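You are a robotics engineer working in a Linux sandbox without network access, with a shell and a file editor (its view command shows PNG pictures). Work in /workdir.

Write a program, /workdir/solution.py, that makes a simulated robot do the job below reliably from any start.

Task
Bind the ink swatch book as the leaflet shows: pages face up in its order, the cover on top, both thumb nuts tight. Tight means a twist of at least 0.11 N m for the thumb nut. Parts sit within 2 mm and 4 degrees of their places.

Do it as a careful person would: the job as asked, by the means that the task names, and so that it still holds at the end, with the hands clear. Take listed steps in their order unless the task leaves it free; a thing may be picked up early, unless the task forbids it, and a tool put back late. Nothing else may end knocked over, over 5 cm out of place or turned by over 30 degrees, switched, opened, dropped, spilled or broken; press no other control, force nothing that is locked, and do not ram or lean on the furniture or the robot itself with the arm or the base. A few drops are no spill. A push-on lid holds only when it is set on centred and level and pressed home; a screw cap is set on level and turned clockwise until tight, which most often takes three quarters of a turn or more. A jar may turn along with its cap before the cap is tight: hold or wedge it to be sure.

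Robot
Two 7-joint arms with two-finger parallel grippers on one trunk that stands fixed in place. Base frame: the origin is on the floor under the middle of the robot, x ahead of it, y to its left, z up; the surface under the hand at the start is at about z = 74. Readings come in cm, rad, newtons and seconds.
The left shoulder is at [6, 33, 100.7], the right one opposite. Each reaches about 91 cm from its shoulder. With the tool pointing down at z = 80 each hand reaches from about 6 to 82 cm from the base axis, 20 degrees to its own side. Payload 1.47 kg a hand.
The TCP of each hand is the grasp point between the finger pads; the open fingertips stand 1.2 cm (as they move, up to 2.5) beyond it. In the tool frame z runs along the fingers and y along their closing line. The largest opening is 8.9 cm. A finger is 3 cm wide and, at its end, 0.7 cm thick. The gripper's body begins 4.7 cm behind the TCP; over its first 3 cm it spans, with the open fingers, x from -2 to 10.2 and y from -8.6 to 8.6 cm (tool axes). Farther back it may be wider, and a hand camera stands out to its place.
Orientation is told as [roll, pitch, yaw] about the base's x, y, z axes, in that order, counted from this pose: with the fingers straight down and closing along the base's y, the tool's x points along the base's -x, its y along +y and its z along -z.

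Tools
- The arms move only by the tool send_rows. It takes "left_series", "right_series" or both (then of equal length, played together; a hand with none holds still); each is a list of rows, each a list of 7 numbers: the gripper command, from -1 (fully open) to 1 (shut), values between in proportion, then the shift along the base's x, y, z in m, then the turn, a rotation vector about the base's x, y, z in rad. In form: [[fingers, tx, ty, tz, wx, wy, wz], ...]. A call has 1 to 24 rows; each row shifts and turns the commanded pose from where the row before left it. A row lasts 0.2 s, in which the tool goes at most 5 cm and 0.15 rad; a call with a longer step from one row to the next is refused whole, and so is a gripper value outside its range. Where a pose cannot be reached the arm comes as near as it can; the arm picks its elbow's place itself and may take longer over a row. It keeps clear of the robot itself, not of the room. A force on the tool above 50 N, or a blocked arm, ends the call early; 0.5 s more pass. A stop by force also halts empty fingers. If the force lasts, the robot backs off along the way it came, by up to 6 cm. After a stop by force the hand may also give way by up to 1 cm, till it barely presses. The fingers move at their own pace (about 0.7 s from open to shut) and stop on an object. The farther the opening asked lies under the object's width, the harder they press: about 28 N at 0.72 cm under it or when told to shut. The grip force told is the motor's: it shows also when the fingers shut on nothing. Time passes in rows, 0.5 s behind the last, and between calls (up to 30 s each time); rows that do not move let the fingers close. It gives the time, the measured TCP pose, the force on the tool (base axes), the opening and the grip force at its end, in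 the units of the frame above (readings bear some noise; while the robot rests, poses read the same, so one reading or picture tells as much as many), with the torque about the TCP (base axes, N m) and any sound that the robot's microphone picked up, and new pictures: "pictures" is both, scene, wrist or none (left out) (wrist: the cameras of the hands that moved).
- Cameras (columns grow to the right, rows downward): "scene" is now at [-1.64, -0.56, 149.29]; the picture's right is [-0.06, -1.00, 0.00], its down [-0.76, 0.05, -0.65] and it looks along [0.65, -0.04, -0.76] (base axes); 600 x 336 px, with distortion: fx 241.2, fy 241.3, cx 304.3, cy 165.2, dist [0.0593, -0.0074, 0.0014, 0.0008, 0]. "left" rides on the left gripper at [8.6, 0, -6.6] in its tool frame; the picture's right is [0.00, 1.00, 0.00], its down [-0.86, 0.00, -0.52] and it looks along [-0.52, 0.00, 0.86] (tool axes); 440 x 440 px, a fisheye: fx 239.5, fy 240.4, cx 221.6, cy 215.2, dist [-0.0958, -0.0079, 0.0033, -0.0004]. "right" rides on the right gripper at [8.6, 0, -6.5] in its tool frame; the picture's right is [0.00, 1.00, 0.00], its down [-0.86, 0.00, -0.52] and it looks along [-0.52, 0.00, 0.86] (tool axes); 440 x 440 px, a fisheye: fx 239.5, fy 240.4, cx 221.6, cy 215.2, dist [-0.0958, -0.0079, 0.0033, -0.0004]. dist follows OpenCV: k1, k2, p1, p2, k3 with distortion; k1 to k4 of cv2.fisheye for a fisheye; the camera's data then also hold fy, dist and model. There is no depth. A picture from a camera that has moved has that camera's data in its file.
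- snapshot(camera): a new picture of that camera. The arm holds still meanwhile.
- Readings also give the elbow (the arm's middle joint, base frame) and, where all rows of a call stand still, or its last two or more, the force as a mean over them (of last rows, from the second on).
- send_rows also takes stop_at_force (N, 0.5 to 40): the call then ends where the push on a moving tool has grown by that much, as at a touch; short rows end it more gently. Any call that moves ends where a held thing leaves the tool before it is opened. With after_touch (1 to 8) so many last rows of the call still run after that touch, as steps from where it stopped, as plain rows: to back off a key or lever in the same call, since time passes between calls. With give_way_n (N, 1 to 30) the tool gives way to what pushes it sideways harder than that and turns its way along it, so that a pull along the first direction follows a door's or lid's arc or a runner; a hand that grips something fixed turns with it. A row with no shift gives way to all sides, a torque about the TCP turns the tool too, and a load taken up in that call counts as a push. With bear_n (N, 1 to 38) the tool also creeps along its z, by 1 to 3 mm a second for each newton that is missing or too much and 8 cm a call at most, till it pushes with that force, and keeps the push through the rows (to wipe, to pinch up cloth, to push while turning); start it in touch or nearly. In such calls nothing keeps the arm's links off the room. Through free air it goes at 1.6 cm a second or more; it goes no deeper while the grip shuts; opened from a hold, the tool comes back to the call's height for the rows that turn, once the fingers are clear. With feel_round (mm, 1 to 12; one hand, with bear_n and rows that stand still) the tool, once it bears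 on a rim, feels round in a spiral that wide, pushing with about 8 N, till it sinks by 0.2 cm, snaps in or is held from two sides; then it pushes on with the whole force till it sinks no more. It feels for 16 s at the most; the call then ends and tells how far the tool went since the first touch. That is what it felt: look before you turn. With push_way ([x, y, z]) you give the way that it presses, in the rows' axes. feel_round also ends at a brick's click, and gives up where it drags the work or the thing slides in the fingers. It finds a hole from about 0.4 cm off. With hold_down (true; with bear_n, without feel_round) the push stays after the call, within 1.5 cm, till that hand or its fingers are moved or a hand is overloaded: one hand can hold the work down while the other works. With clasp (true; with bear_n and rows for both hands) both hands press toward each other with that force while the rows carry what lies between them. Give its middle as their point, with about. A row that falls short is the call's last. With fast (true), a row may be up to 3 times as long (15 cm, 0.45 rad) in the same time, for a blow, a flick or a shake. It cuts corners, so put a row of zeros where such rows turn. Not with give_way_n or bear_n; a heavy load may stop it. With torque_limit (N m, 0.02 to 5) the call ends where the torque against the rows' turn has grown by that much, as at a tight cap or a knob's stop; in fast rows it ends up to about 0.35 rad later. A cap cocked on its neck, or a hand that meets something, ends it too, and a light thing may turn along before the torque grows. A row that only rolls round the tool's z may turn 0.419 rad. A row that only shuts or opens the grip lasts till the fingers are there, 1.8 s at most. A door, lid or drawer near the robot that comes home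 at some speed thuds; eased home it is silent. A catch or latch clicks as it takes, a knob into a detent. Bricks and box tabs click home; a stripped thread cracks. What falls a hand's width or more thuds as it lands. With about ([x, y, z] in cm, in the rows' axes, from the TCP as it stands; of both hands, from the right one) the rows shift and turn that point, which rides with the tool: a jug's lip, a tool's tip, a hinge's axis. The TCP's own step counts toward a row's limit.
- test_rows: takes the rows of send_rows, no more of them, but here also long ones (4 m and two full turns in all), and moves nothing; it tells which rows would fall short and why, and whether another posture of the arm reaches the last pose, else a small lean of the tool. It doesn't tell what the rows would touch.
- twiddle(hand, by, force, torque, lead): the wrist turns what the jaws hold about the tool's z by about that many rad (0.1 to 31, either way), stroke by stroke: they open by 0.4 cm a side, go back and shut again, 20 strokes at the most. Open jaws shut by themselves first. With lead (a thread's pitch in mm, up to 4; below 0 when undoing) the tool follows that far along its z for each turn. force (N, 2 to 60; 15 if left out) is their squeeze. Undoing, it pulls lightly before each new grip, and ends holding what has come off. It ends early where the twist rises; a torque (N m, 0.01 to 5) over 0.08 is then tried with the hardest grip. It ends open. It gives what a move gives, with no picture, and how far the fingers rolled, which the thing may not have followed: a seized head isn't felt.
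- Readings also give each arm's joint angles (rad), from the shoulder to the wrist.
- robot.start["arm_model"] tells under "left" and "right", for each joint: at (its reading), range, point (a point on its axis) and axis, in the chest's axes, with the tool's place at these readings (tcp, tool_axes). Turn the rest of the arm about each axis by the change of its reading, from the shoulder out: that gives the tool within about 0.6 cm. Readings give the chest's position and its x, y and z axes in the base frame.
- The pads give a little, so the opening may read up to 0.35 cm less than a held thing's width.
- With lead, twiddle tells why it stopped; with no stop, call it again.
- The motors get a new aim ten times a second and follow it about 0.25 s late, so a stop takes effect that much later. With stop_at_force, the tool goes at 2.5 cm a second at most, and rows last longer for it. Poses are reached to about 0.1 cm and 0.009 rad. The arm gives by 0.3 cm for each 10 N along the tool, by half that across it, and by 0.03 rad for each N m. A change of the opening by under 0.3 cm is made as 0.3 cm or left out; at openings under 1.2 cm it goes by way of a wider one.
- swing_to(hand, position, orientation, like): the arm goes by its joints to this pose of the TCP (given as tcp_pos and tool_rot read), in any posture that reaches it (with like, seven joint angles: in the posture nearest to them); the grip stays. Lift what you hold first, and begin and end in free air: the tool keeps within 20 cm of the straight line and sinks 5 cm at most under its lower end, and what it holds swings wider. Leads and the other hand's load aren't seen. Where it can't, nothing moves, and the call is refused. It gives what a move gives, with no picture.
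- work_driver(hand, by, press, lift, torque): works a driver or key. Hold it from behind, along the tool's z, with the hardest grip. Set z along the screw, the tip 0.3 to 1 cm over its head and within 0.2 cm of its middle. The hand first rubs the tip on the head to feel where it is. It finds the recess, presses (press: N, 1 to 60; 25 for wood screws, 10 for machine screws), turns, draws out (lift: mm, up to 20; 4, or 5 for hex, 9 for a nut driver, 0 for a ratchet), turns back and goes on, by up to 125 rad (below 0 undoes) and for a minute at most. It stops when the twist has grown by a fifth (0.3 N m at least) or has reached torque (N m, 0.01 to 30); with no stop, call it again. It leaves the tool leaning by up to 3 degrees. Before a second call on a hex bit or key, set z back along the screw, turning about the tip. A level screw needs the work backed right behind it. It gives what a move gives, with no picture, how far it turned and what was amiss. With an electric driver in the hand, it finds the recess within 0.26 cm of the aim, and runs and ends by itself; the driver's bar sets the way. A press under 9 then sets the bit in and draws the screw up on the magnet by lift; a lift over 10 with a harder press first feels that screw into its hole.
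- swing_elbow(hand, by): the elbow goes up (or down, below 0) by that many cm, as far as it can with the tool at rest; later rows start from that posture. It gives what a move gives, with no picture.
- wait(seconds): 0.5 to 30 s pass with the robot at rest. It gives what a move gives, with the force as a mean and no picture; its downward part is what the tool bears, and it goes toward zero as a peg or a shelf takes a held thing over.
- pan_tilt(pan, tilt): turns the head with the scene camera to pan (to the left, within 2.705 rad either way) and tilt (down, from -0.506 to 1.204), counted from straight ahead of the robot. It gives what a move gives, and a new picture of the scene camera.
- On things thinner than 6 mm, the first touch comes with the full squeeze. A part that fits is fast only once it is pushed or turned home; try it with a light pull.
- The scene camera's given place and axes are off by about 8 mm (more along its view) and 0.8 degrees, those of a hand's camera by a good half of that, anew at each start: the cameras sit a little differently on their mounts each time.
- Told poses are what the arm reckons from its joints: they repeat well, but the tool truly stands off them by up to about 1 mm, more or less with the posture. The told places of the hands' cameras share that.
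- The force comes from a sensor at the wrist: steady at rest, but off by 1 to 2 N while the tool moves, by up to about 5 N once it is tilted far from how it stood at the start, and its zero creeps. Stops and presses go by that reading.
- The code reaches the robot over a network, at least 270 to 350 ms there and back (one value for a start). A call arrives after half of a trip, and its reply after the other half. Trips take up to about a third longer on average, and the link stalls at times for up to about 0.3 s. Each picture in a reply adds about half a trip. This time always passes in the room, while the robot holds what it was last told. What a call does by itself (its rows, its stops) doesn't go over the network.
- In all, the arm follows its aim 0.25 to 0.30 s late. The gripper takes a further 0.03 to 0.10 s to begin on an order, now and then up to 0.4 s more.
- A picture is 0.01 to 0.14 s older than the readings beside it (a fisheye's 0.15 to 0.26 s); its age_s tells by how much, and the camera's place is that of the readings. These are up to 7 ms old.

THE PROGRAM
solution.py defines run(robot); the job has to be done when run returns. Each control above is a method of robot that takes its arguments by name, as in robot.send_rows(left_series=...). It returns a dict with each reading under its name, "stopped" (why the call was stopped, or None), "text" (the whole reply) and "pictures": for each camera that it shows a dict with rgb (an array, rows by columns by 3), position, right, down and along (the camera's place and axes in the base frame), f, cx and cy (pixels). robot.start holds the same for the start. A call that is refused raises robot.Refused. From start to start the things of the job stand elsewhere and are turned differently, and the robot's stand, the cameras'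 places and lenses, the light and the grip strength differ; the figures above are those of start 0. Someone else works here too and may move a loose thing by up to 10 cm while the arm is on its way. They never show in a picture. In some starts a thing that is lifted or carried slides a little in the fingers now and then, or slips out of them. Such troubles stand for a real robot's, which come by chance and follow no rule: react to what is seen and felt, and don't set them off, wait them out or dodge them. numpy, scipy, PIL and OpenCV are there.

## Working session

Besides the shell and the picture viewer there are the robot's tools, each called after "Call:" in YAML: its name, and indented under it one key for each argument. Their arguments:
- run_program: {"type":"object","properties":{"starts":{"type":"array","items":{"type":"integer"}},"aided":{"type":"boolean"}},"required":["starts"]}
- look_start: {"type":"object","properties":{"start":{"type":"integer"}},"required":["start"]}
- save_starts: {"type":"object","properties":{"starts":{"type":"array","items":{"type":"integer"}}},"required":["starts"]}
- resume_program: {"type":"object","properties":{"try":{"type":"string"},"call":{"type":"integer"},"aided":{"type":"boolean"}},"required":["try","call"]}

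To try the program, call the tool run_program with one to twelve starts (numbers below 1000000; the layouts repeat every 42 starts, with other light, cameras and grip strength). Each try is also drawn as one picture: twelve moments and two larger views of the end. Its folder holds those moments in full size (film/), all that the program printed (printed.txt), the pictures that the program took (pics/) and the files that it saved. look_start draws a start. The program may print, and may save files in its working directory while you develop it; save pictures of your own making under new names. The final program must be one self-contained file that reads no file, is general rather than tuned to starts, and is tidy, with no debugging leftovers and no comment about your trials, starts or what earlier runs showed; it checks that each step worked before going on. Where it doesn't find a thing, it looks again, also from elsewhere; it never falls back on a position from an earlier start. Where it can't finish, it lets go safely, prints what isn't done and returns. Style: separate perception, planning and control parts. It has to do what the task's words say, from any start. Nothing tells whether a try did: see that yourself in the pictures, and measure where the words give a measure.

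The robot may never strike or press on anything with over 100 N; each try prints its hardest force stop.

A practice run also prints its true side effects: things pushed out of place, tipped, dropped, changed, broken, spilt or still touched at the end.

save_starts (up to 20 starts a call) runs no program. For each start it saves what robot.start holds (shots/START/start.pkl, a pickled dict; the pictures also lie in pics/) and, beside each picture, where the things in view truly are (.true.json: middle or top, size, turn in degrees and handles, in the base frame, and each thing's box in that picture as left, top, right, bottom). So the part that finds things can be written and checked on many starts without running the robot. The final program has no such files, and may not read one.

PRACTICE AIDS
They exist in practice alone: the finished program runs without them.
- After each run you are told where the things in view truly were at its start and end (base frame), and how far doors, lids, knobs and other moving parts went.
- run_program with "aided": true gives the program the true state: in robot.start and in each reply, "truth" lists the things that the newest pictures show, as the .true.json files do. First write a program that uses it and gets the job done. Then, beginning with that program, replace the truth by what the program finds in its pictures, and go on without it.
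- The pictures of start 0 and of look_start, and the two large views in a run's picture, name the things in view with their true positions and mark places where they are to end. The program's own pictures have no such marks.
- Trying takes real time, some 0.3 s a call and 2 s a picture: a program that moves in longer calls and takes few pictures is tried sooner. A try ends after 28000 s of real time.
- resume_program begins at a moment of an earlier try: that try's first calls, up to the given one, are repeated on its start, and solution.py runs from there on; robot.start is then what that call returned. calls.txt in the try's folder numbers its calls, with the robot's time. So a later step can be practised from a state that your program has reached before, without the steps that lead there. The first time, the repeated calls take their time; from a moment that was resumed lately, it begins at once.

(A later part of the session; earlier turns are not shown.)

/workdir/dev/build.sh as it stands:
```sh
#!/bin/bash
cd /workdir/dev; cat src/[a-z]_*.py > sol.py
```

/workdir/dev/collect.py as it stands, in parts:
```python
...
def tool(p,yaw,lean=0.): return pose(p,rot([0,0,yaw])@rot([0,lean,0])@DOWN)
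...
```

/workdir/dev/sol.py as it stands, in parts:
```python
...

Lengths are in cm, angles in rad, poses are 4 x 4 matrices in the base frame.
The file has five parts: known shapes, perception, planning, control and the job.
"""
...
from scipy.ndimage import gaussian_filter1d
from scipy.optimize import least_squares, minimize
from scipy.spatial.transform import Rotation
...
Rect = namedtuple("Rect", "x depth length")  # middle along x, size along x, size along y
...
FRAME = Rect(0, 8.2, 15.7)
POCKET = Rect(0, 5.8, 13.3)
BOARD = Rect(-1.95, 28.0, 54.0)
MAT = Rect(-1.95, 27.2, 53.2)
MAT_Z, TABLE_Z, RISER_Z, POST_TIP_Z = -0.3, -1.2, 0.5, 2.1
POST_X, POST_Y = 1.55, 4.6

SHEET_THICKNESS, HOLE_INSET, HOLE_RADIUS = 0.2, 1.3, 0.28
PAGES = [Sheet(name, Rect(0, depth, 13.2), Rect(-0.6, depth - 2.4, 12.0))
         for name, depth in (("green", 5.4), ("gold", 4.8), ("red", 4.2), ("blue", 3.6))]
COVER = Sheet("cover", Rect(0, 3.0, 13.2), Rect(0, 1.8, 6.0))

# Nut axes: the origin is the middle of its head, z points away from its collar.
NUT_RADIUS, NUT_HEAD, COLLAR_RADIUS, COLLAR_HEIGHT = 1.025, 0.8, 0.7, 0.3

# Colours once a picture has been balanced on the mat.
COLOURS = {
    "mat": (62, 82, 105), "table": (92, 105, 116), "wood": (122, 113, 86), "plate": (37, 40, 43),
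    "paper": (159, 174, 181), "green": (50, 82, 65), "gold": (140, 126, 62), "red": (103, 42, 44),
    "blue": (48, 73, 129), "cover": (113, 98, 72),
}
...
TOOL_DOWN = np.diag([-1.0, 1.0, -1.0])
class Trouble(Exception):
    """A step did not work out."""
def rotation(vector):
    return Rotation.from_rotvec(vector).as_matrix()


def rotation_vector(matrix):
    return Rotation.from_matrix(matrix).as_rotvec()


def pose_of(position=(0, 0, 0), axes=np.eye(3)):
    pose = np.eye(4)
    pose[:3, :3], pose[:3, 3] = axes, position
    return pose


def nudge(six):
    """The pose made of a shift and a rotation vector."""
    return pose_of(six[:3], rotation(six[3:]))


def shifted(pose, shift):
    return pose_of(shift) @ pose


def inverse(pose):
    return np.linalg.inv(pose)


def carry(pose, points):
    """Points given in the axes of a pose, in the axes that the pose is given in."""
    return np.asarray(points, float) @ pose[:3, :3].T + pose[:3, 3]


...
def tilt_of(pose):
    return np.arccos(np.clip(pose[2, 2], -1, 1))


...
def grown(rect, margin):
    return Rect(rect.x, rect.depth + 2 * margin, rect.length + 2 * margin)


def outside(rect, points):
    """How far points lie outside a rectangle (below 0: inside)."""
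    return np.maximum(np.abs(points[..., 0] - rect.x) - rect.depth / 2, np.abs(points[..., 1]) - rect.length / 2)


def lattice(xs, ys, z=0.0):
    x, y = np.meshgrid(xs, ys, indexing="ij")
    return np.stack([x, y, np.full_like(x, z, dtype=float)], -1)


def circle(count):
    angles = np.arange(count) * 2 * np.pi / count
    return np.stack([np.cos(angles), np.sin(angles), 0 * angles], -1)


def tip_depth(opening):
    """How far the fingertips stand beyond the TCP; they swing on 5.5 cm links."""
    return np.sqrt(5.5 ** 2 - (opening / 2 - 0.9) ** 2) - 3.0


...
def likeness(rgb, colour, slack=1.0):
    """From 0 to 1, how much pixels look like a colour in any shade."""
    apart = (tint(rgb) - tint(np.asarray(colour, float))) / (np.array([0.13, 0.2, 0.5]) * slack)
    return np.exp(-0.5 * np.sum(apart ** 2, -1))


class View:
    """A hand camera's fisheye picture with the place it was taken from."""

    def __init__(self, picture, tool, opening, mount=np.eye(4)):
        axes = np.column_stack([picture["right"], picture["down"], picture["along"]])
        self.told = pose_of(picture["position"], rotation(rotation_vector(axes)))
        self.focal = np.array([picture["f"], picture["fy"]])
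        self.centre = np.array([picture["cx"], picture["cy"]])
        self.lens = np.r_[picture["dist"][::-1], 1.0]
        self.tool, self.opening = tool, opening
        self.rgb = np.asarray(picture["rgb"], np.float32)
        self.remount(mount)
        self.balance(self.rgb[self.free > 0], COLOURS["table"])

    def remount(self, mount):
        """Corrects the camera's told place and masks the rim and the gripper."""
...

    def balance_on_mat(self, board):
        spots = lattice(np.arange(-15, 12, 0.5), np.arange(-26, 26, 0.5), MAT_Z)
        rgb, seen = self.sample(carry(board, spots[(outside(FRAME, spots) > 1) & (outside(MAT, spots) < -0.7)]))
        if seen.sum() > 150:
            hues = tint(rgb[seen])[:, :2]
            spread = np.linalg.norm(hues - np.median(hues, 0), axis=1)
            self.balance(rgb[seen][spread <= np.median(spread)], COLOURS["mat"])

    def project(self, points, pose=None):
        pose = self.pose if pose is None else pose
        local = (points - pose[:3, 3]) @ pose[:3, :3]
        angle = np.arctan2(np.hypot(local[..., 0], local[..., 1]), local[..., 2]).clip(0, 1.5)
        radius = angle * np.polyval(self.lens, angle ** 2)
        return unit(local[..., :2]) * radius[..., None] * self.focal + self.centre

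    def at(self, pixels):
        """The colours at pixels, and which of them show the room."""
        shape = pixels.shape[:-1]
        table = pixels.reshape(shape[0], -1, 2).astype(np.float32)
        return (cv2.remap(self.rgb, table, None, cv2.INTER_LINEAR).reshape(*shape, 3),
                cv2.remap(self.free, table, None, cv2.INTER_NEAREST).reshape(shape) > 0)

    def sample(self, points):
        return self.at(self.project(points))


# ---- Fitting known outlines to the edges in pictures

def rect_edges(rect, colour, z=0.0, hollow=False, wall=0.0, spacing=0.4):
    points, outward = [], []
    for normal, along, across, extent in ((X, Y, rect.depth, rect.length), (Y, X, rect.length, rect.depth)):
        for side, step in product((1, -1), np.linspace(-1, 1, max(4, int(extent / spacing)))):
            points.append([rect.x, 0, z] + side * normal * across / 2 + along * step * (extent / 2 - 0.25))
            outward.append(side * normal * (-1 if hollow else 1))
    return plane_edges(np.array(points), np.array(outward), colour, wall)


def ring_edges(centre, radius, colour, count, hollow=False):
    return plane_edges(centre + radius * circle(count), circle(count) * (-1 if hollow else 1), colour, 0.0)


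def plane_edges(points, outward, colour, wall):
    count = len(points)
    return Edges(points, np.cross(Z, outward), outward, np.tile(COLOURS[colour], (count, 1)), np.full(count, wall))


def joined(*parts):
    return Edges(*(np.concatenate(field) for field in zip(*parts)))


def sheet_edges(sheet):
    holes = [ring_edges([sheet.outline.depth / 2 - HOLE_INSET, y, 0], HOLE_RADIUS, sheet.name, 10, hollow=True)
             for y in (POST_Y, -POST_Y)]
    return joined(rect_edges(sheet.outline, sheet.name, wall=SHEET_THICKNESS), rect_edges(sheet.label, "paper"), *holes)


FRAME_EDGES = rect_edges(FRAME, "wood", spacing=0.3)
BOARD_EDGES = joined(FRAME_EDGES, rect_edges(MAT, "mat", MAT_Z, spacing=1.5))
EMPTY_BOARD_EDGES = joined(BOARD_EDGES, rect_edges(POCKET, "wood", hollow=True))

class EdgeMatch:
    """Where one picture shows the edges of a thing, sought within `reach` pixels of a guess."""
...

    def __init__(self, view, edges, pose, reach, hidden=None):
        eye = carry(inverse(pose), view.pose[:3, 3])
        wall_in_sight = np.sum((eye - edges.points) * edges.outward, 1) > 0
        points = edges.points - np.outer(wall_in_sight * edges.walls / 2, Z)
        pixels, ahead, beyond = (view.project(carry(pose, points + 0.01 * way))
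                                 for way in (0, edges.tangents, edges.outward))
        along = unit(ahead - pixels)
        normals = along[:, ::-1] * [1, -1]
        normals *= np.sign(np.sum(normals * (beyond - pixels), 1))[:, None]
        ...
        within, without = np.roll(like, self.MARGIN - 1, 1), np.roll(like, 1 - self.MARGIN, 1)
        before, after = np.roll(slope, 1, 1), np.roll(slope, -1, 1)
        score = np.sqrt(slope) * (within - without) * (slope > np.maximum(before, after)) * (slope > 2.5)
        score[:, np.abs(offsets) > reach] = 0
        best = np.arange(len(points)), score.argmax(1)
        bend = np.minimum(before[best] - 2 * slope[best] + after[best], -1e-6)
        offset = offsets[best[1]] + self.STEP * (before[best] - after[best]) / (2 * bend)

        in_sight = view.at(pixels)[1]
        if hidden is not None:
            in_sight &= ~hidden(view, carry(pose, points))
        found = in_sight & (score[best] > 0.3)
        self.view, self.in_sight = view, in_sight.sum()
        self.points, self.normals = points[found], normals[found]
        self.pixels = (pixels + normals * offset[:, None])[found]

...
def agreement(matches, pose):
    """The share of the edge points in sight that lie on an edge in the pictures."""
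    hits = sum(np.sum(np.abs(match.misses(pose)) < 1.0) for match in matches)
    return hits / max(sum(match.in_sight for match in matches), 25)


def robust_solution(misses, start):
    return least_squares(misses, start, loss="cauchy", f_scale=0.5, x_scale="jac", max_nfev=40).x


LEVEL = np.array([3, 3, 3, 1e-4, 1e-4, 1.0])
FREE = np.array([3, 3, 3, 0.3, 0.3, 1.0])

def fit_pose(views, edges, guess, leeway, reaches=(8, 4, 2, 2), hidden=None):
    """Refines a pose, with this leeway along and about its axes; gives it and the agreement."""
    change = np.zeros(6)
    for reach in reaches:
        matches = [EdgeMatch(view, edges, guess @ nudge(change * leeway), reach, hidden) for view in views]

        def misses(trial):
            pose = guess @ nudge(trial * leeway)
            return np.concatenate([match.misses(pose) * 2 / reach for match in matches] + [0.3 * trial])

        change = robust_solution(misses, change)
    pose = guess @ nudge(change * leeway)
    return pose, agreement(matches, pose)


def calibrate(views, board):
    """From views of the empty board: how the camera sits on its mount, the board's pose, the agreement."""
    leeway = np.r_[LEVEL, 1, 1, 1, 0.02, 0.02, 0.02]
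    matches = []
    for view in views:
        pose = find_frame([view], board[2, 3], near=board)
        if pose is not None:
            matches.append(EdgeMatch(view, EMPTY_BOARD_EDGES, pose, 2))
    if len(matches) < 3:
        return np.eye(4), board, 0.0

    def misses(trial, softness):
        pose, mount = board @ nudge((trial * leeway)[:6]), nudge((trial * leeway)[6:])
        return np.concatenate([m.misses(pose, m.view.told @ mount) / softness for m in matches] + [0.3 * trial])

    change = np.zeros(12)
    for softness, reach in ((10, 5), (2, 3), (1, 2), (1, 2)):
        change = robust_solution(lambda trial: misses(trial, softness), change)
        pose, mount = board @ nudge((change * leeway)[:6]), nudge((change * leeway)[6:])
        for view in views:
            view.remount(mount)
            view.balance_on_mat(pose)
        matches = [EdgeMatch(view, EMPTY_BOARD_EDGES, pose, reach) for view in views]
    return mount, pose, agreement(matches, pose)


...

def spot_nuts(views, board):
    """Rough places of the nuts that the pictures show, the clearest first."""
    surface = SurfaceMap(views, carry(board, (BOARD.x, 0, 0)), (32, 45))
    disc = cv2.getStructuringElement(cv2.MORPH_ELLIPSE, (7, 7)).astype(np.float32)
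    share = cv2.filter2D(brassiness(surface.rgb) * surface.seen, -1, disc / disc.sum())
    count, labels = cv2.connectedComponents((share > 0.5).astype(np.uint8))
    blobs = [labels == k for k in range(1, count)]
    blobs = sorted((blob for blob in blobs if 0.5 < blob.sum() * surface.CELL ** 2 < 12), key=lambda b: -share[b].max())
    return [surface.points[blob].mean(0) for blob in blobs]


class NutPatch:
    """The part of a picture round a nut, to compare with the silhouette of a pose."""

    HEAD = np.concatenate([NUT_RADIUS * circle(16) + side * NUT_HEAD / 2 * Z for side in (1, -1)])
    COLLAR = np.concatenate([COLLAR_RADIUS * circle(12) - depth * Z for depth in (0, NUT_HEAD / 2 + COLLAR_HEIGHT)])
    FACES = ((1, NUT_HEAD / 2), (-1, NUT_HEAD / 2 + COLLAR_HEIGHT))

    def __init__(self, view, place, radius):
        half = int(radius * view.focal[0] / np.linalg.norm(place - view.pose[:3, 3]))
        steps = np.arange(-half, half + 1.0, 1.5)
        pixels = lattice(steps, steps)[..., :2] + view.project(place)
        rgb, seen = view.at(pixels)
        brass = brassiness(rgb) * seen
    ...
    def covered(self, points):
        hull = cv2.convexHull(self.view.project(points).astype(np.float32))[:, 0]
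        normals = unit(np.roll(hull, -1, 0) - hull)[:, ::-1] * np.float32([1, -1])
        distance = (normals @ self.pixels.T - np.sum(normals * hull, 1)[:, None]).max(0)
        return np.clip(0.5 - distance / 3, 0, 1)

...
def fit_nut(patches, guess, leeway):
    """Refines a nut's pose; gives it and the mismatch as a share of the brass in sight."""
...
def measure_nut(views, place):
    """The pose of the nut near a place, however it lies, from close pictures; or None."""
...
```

View /workdir/v.png

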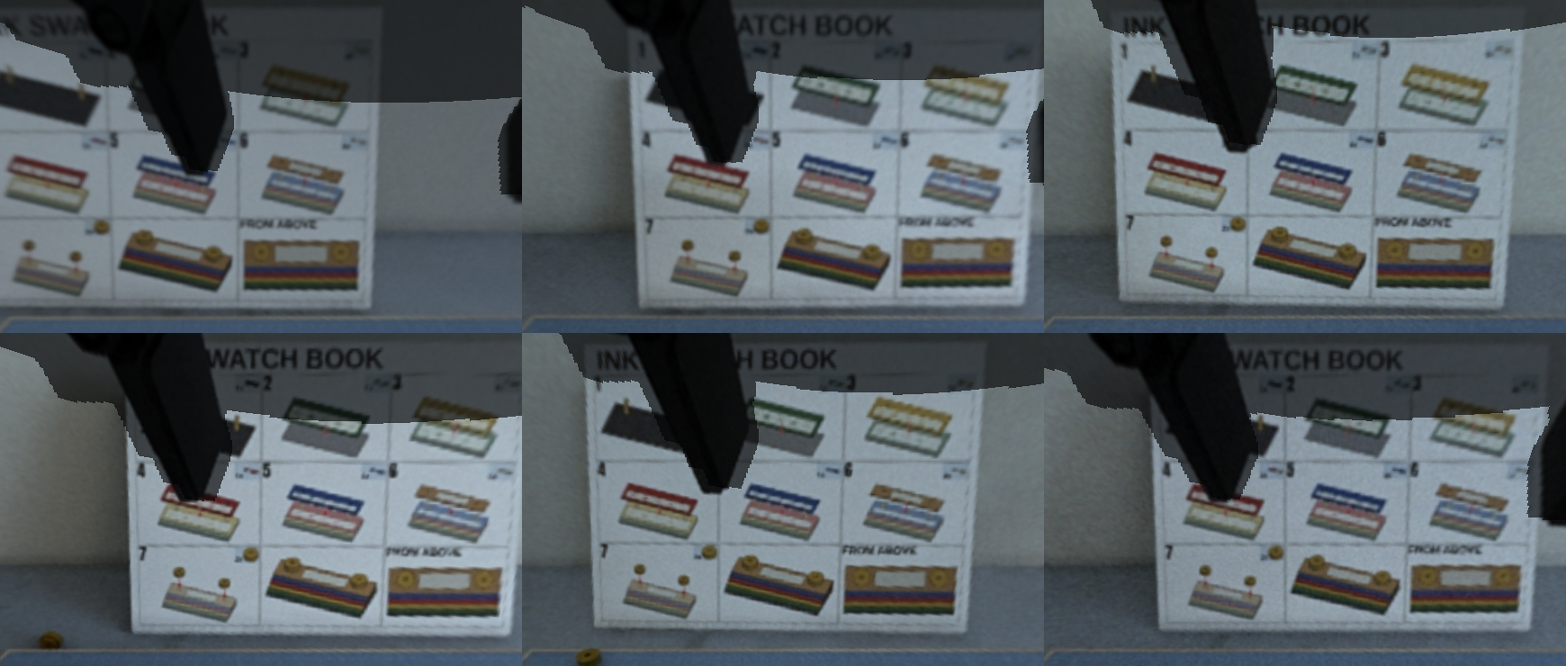

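```bash
cd /workdir/dev; mkdir -p old; cp -r src old/src1; cp sol.py old/sol1.py
python3 - <<'E'
import re
p='src/a_head.py'; s=open(p).read()
s=s.replace('''Lengths are in cm, angles in rad, poses are 4 x 4 matrices in the base frame.
''','''Lengths are in cm and angles in rad. Poses are 4 x 4 matrices in board axes unless said otherwise.
''')
s=s.replace("from scipy.optimize import least_squares, minimize","from scipy.optimize import least_squares")
s=s.replace('''POST_X, POST_Y = 1.55, 4.6
''','''POST_X, POST_Y = 1.55, 4.6
POSTS = {"left": np.array([POST_X, POST_Y, 0]), "right": np.array([POST_X, -POST_Y, 0])}

# Leaflet axes: the origin is the middle of its foot, x runs up its face.
LEAFLET = Rect(15.5, 31.0, 42.0)
LEAFLET_SLOPE = 1.05
STRIPES_AT, STRIPE_WIDTH = np.array([3.0, -13.3, 0]), 0.6
''')
s=s.replace('''NUT_RADIUS, NUT_HEAD, COLLAR_RADIUS, COLLAR_HEIGHT = 1.025, 0.8, 0.7, 0.3
''','''NUT_RADIUS, NUT_HEAD, COLLAR_RADIUS, NUT_FOOT = 1.025, 0.8, 0.7, 0.7
NUT_OUTLINE = Rect(0, 2 * NUT_RADIUS, 2 * NUT_RADIUS)
THREAD_TOP_Z, THREAD_PITCH = 1.7, 0.08
''')
s=s.replace('''def tip_depth(opening):''','''def tool_axes(yaw, lean=0.0, roll=0.0):
    """The tool pointing down, leant about its closing line (camera up) and rolled across that."""
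    return rotation(yaw * Z) @ rotation(lean * Y) @ rotation(roll * X) @ TOOL_DOWN


def tip_depth(opening):''')
open(p,'w').write(s)

p='src/b_see.py'; s=open(p).read()
s=s.replace('''    def __init__(self, picture, tool, opening, mount=np.eye(4)):
        axes = np.column_stack([picture["right"], picture["down"], picture["along"]])
        self.told = pose_of(picture["position"], rotation(rotation_vector(axes)))''','''    def __init__(self, picture, board, mount, tool, opening):
        axes = np.column_stack([picture["right"], picture["down"], picture["along"]])
        self.told = inverse(board) @ pose_of(picture["position"], rotation(rotation_vector(axes)))''')
s=s.replace('''    def balance_on_mat(self, board):''','''    def balance_on_mat(self, board=np.eye(4)):''')
s=s.replace('''        return self.at(self.project(points))

''','''        return self.at(self.project(points))

    def screened(self, points, screens):
        """Which points lie behind any of these flat things (pose, outline)."""
        hidden = np.zeros(points.shape[:-1], bool)
        for pose, outline in screens:
            eye, local = carry(inverse(pose), self.pose[:3, 3]), carry(inverse(pose), points)
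            share = eye[2] / np.maximum(eye[2] - local[..., 2:], 1e-6)
            hidden |= (local[..., 2] < 0) & (outside(outline, eye + share * (local - eye)) < 0)
        return hidden

''',1)
s=s.replace("def __init__(self, view, edges, pose, reach, hidden=None):","def __init__(self, view, edges, pose, reach, screens=()):")
s=s.replace('''        in_sight = view.at(pixels)[1]
        if hidden is not None:
            in_sight &= ~hidden(view, carry(pose, points))
''','''        in_sight = view.at(pixels)[1] & ~view.screened(carry(pose, points), screens)
''')
s=s.replace("reaches=(8, 4, 2, 2), hidden=None):","reaches=(8, 4, 2, 2), screens=()):").replace("reach, hidden) for view","reach, screens) for view")
i=s.index("def calibrate(views, board):")
s=s[:i]+'''def calibrate(views):
    """From views of the empty board: how the camera sits on its mount and where the board truly is."""
    leeway = np.r_[LEVEL, 1, 1, 1, 0.02, 0.02, 0.02]
    sightings = [(view, find_frame([view], (12, 14), 0.04)) for view in views]
    matches = [EdgeMatch(view, EMPTY_BOARD_EDGES, pose, 2) for view, pose in sightings if pose is not None]
    if len(matches) < 3:
        raise Trouble("the binding frame shows in too few pictures")

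    def unpack(trial):
        return nudge((trial * leeway)[6:]), nudge((trial * leeway)[:6])

    def misses(trial):
        mount, board = unpack(trial)
        return np.concatenate([m.misses(board, m.view.told @ mount) / softness for m in matches] + [0.3 * trial])

    change = np.zeros(12)
    for softness, reach in ((10, 5), (2, 3), (1, 2), (1, 2)):
        change = robust_solution(misses, change)
        mount, board = unpack(change)
        for view in views:
            view.remount(mount)
            view.balance_on_mat(board)
        matches = [EdgeMatch(view, EMPTY_BOARD_EDGES, board, reach) for view in views]
    if agreement(matches, board) < 0.6:
        raise Trouble("the pictures of the binding frame do not agree")
    return mount, board


def sighting_error(view, screens=()):
    """Where the board seems to be in a close picture; things near it seem off by as much."""
    leeway = np.array([0.05, 0.05, 0.05, 1e-4, 1e-4, 0.005])
    board, quality = fit_pose([view], FRAME_EDGES, np.eye(4), leeway, (6, 3, 2), screens)
    return board if quality > 0.6 else np.eye(4)


# ---- Finding things in a map of the work surface

class SurfaceMap:
    """Pictures laid out flat on a level plane."""

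    CELL = 0.25

    def __init__(self, views, centre, half_size, screens=()):
        xs, ys = (centre[k] + np.arange(-half_size[k], half_size[k], self.CELL) for k in (0, 1))
        self.points = lattice(xs, ys, centre[2])
        self.rgb = np.zeros(self.points.shape, np.float32)
        nearest = np.full(self.points.shape[:2], np.inf)
        for view in views:
            rgb, seen = view.sample(self.points)
            distance = np.linalg.norm(self.points - view.pose[:3, 3], axis=-1)
            better = seen & (distance < nearest) & ~view.screened(self.points, screens)
            self.rgb[better], nearest[better] = rgb[better], distance[better]
        self.seen = np.isfinite(nearest)

    def match(self, zones, yaws):
        """The best level pose of a pattern of zones (colour, rectangle, cut-out, weight), and its score."""
        steps = np.arange(-40, 41) * self.CELL
        layers = {name: np.where(self.seen, likeness(self.rgb, COLOURS[name], 1.3), 0.2).astype(np.float32)
                  for name in {zone[0] for zone in zones}}
        best_pose, best_score = None, -np.inf
        for yaw in yaws:
            spots = lattice(steps, steps) @ rotation(yaw * Z)
            score = 0
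            for name, rect, cut, weight in zones:
                kernel = np.clip(0.5 - outside(rect, spots) / self.CELL, 0, 1)
                if cut is not None:
                    kernel *= np.clip(0.5 + outside(cut, spots) / self.CELL, 0, 1)
                score = score + cv2.filter2D(layers[name], -1, kernel * weight / kernel.sum(),
                                             borderType=cv2.BORDER_CONSTANT)
            if score.max() > best_score:
                spot = self.points[np.unravel_index(score.argmax(), score.shape)]
                best_pose, best_score = pose_of(spot, rotation(yaw * Z)), score.max()
        return best_pose, best_score


def find_frame(views, half_size, yaw_range):
    """The pose of the empty binding frame, sought this far round where it is thought to be; or None."""
    zones = [("wood", FRAME, POCKET, 0.45), ("plate", POCKET, None, 0.35), ("mat", grown(FRAME, 1.2), FRAME, 0.2)]
    yaws = np.linspace(-yaw_range, yaw_range, 3 + 2 * int(yaw_range / 0.075))
    guess, score = SurfaceMap(views, (0, 0, 0), half_size).match(zones, yaws)
    if score < 0.35:
        return None
    for view in views:
        view.balance_on_mat(guess)
    pose, quality = fit_pose(views, EMPTY_FRAME_EDGES, guess, LEVEL, reaches=(16, 8, 4, 2))
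    return pose if quality > 0.6 else None


def find_sheet(views, sheet, centre, half_size):
    """The pose of a face-up sheet, sought this far round a point at about its height; or None."""
    zones = [(sheet.name, sheet.outline, sheet.label, 0.65), ("paper", sheet.label, None, 0.35),
             (sheet.name, grown(sheet.outline, 0.8), sheet.outline, -0.3), (sheet.name, sheet.label, None, -0.2)]
    guess, score = SurfaceMap(views, centre, half_size).match(zones, np.arange(72) * np.pi / 36)
    pose = track_sheet(views, sheet, guess) if score > 0.3 else None
    if pose is None or sheet.label.x != 0:
        return pose
    return spine_forward(views, sheet, pose)


def track_sheet(views, sheet, guess):
    """The pose of a sheet that is nearly where it is guessed to be, or None."""
    pose, quality = fit_pose(views, sheet_edges(sheet), guess, FREE, reaches=(12, 8, 4, 2, 2))
    return pose if quality > 0.55 else None


def spine_forward(views, sheet, pose):
    """Of a pose and its half turn, the one whose holes lie where the pictures show them."""
    holes = np.concatenate([hole + 0.12 * circle(6) for hole in holes_of(sheet)])

    def card_at_holes(trial):
        samples = [view.sample(carry(trial, holes)) for view in views]
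        return sum(np.where(seen, likeness(rgb, COLOURS[sheet.name], 1.5), 0.5).sum() for rgb, seen in samples)

    return min((pose, pose @ pose_of(axes=rotation(np.pi * Z))), key=card_at_holes)


def read_leaflet(view):
    """The pages from the bottom up, as the stripes of the leaflet's view from above show
    them, and the leaflet's pose; or None."""
    cell, face = 0.15, rotation(-LEAFLET_SLOPE * Y)
    pitch = round(STRIPE_WIDTH / cell)
    best_score, best = 0.4, None
    for yaw in np.arange(-0.15, 0.16, 0.05):
        plane = pose_of((15, 0, TABLE_Z), rotation(yaw * Z) @ face)
        points = carry(plane, lattice(np.arange(-4, 12, cell), np.arange(-40, 20, 0.5)))
        rgb, seen = view.sample(points)
        likes = np.array([likeness(rgb, COLOURS[name], 1.5) for name in [p.name for p in PAGES] + ["paper"]])
        shares = [cv2.blur(like * seen / (likes.sum(0) + 0.02), (21, 3)) for like in likes[:-1]]
        for order in permutations(range(len(PAGES))):
            score = np.prod([np.roll(shares[k], -row * pitch, 0) for row, k in enumerate(order)], 0) ** 0.25
            if score.max() > best_score:
                lowest = points[np.unravel_index(score.argmax(), score.shape)]
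                best_score, best = score.max(), (order, lowest + 1.5 * STRIPE_WIDTH * plane[:3, 0])
    if best is None:
        return None
    order, stripes = best
    eye, offset = view.pose[:3, 3], face @ STRIPES_AT
    stripes = eye + (stripes - eye) * (TABLE_Z + offset[2] - eye[2]) / (stripes[2] - eye[2])
    return [PAGES[k] for k in order], pose_of(stripes - offset, face)
'''
s=s.replace('''    holes = [ring_edges([sheet.outline.depth / 2 - HOLE_INSET, y, 0], HOLE_RADIUS, sheet.name, 10, hollow=True)
             for y in (POST_Y, -POST_Y)]
''','''    holes = [plane_edges(hole + HOLE_RADIUS * circle(10), -circle(10), sheet.name, 0.0) for hole in holes_of(sheet)]
''')
s=s.replace('''def ring_edges(centre, radius, colour, count, hollow=False):
    return plane_edges(centre + radius * circle(count), circle(count) * (-1 if hollow else 1), colour, 0.0)


''','')
s=s.replace('''BOARD_EDGES = joined(FRAME_EDGES, rect_edges(MAT, "mat", MAT_Z, spacing=1.5))
EMPTY_BOARD_EDGES = joined(BOARD_EDGES, rect_edges(POCKET, "wood", hollow=True))''','''EMPTY_FRAME_EDGES = joined(FRAME_EDGES, rect_edges(POCKET, "wood", hollow=True))
EMPTY_BOARD_EDGES = joined(EMPTY_FRAME_EDGES, rect_edges(MAT, "mat", MAT_Z, spacing=1.5))''')
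open(p,'w').write(s)
p='src/a_head.py'; s=open(p).read()
s=s.replace('''def tool_axes(yaw''','''def holes_of(sheet):
    return np.array([[sheet.outline.depth / 2 - HOLE_INSET, y, 0] for y in (POST_Y, -POST_Y)])


def tool_axes(yaw''')
open(p,'w').write(s)
p='src/c_nut.py'; s=open(p).read()
s=s.replace("NUT_HEAD / 2 + COLLAR_HEIGHT","NUT_FOOT")
s=s.replace("def spot_nuts(views, board):","def spot_nuts(views, screens):").replace("SurfaceMap(views, carry(board, (BOARD.x, 0, 0)), (32, 45))","SurfaceMap(views, (BOARD.x, 0, 0), (32, 45), screens)")
s=s.replace("np.clip(0.5 - distance / 3, 0, 1)","np.clip(0.5 - (distance + self.RIM_LOSS) / 3, 0, 1)")
s=s.replace('''    FACES = ((1, NUT_HEAD / 2), (-1, NUT_FOOT))
''','''    FACES = ((1, NUT_HEAD / 2), (-1, NUT_FOOT))
    RIM_LOSS = 0.7  # pixels of the rim that blur into the background
''')
open(p,'w').write(s)
E
./build.sh
cat > data.py <<'E'
import pickle,glob,numpy as np
np.set_printoptions(precision=3,suppress=True,linewidth=170)
S8=[2,9,10,14,26,29,33,35,37,41,38,13]
def load(run,s): return pickle.load(open(f'/workdir/runs/{run:03d}_start{s}/log.pkl','rb'))
def shots(s,run=8):
    log,notes=load(run,s)
    return [dict(tag=n[1],hand=n[2],tool=n[3],pic=log[n[0]][2]['pictures'][n[2]],truth=log[n[0]][2]['truth']) for n in notes]
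def views(s,h,tags):
    import sol
    cal=pickle.load(open('/workdir/dev/cal.pkl','rb'))
    if (s,h) not in cal: return [],None
    m,B=cal[s,h]; V=[]
    dz=75.2-B[2,3]; B=sol.shifted(B,[0,0,dz]); m=sol.shifted(m,-dz*np.array([0,-.52,.86]))
    for q in shots(s):
        if q['hand']==h and q['tag'] in tags:
            v=sol.View(q['pic'],B,m,sol.inverse(B)@q['tool'],8.87); v.balance_on_mat(); v.truth=q['truth']; v.tag=q['tag']; V.append(v)
    return V,B
E
cat > /tmp/a.py <<'E'
import sys,time; sys.path.insert(0,'/workdir/dev')
from data import *
from sol import *
for s in S8:
  for h in ('left','right'):
    V,B=views(s,h,['leaf'])
    if not V: continue
    t=time.time(); r=read_leaflet(V[0]); T=[t for t in V[0].truth if 'leaf' in t['name']][0]
    print(s,h,r and ''.join(p.name[:2] for p in r[0]), r and (carry(B,r[1][:3,3])-np.array(T['centre'])+[9.65,0,13.3]).round(1),round(time.time()-t,2),end=' | ')
  print()
E
python3 /tmp/a.py; cat t4.py
```

```text
2 left grgorebl [1.2 0.6 0. ] 0.09 | 2 right grgorebl [1.2 0.3 0. ] 0.09 | 
9 left grgorebl [ 1.7 -0.1 -0.1] 0.1 | 9 right grgorebl [ 1.5 -0.5  0. ] 0.09 | 
10 left grgorebl [ 1.1 -0.3  0. ] 0.11 | 10 right grgorebl [1.  0.1 0. ] 0.11 | 
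14 left grgorebl [ 1.4 -0.2  0. ] 0.12 | 14 right grgorebl [ 1.5 -0.6  0. ] 0.12 | 
26 left grgorebl [ 1.5 -0.1 -0. ] 0.12 | 26 right grgorebl [ 1.  -0.4 -0.1] 0.1 | 
29 right grgorebl [ 1.4 -0.6  0. ] 0.08 | 
33 left grgorebl [ 2. -1.  0.] 0.12 | 33 right grgorebl [ 1.9 -0.8  0. ] 0.09 | 

37 right grgorebl [ 1.5 -0.5  0. ] 0.1 | 
41 left grgorebl [ 1.6 -0.6 -0. ] 0.1 | 41 right grgorebl [ 1.6 -0.5  0. ] 0.11 | 
38 left grgorebl [ 1.1  0.6 -0. ] 0.11 | 38 right grgorebl [ 1.  -0.9  0. ] 0.09 | 
13 left grgorebl [ 0.8 -0.5  0. ] 0.11 | 
from data import *; from mont import *; from sol import *
import sol,time
F=[]
def spy(*a):
    r=fit_nut(*a); F.append(r); return r
sol.fit_nut=spy
for s in S8:
    for h in ('left','right'):
        V,B=views(s,h,('nut',))
        if not V: continue
        print(s,h,'spots',np.round(spot_nuts(views(s,h,('over',))[0],B),1)[:,:2].tolist())
        G={}
        for v in V:
            t=min([t for t in v.truth if t['name']=='thumb nut'],key=lambda t:np.linalg.norm(t['centre']-v.tool[:3,3]))
            G.setdefault((tuple(t['centre']),t['tilt']),[]).append(v)
        for (c,t),vs in G.items():
            F.clear(); t0=time.time()
            p=min(spot_nuts(vs[:1],B),key=lambda p:np.linalg.norm(p-c))
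            P=measure_nut(vs,p)
            if P is None: print('   ',c,t,None,[round(f[1],2) for f in F]); continue
            alt=min([f[1] for f in F[1:] if f[0][:3,2]@P[:3,2]<.9])
            print('   ',len(vs),t,'err',(P[:3,3]-.15*P[:3,2]-c).round(2),'tilt %.0f'%np.degrees(tilt_of(P)),'mis %.3f alt %.3f'%(min(f[1] for f in F[1:]),alt),'%.1fs'%(time.time()-t0))/workdir/dev/sol.py:469: RuntimeWarning: invalid value encountered in power
  score = np.prod([np.roll(shares[k], -row * pitch, 0) for row, k in enumerate(order)], 0) ** 0.25
```

```bash
cd /workdir/dev; sed -i 's/ for row, k in enumerate(order)\], 0) \*\* 0.25/ for row, k in enumerate(order)], 0)/; s/best_score, best = 0.4, None/best_score, best = 0.4 ** len(PAGES), None/' src/b_see.py; ./build.sh
cat > t4.py <<'E'
from data import *; from mont import *; from sol import *
import sol,time,sys
NutPatch.RIM_LOSS=float(sys.argv[1])
F=[]
def spy(*a):
    r=fit_nut(*a); F.append(r); return r
sol.fit_nut=spy
for s in S8:
    for h in ('left','right'):
        V,B=views(s,h,('nut',))
        if not V: continue
        G={}
        for v in V:
            t=min([t for t in v.truth if t['name']=='thumb nut'],key=lambda t:np.linalg.norm(t['centre']-carry(B,v.tool[:3,3])))
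            G.setdefault((tuple(t['centre']),t['tilt']),[]).append(v)
        for (c,t),vs in G.items():
            F.clear(); t0=time.time(); c=carry(inverse(B),c)
            p=min(spot_nuts(vs[:1],()),key=lambda p:np.linalg.norm(p-c))
            P=measure_nut(vs,p)
            if P is None: continue
            alt=min([f[1] for f in F[1:] if f[0][:3,2]@P[:3,2]<.9])
            print(s,len(vs),t,(P[:3,3]-.15*P[:3,2]-c).round(2),'tilt %.0f'%np.degrees(tilt_of(P)),'%.3f %.3f'%(min(f[1] for f in F[1:]),alt))
E
(OMP_NUM_THREADS=1 python3 t4.py 0.6 > /tmp/o1 &  OMP_NUM_THREADS=1 python3 t4.py 1.1 > /tmp/o2; wait); paste /tmp/o1 /tmp/o2 | column -t -s$'\t'
```

```text
bash: column: command not found
```

```bash
paste /tmp/o1 /tmp/o2
```

```text
2 3 0 [-0.09  0.16  0.08] tilt 4 0.062 0.096	2 3 0 [-0.09  0.15  0.1 ] tilt 5 0.050 0.082
2 3 90 [-0.02  0.14  0.04] tilt 91 0.070 0.107	2 3 90 [-0.02  0.13  0.05] tilt 92 0.068 0.104
9 2 90 [-0.03  0.11 -0.03] tilt 93 0.047 0.113	9 2 90 [-0.05  0.09  0.  ] tilt 97 0.061 0.110
9 3 0 [-0.07  0.02 -0.01] tilt 2 0.050 0.081	9 3 0 [-0.06  0.02  0.  ] tilt 2 0.045 0.075
10 3 0 [-0.06  0.07  0.18] tilt 3 0.034 0.060	10 3 0 [-0.06  0.07  0.19] tilt 3 0.034 0.059
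10 3 50 [ 0.07  0.1  -0.08] tilt 49 0.054 0.109	10 3 50 [ 0.07  0.1  -0.08] tilt 47 0.062 0.111
14 3 0 [-0.04  0.03  0.1 ] tilt 2 0.060 0.084	14 3 0 [-0.04  0.03  0.12] tilt 1 0.057 0.080
14 2 90 [-0.02  0.07  0.  ] tilt 92 0.046 0.090	14 2 90 [-0.05  0.05  0.05] tilt 96 0.054 0.085
26 2 0 [ 0.06 -0.08  0.11] tilt 0 0.060 0.086	26 2 0 [ 0.06 -0.08  0.12] tilt 3 0.046 0.072
26 3 180 [ 0.06 -0.04  0.08] tilt 179 0.041 0.058	26 3 180 [ 0.06 -0.05  0.09] tilt 178 0.032 0.048
33 3 90 [-0.04  0.01 -0.01] tilt 93 0.071 0.139	33 3 90 [-0.03 -0.02  0.02] tilt 98 0.060 0.134
33 3 54 [ 0.08  0.08 -0.14] tilt 53 0.059 0.106	33 3 54 [ 0.08  0.08 -0.14] tilt 51 0.061 0.106
41 3 0 [ 0.14 -0.02  0.23] tilt 6 0.064 0.100	41 3 0 [ 0.14 -0.03  0.25] tilt 3 0.050 0.085
41 3 0 [ 0.06 -0.01  0.23] tilt 5 0.064 0.097	41 3 0 [ 0.06 -0.02  0.25] tilt 4 0.050 0.082
38 3 0 [0.08 0.09 0.21] tilt 4 0.047 0.075	38 3 0 [0.07 0.09 0.23] tilt 4 0.054 0.081
38 3 0 [0.01 0.09 0.15] tilt 2 0.054 0.083	38 3 0 [0.01 0.1  0.17] tilt 4 0.040 0.068
13 3 0 [0.05 0.03 0.09] tilt 2 0.054 0.088	13 3 0 [0.05 0.04 0.1 ] tilt 4 0.048 0.079
13 3 0 [ 0.07 -0.03  0.12] tilt 2 0.040 0.066	13 3 0 [ 0.07 -0.03  0.13] tilt 3 0.053 0.077
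```

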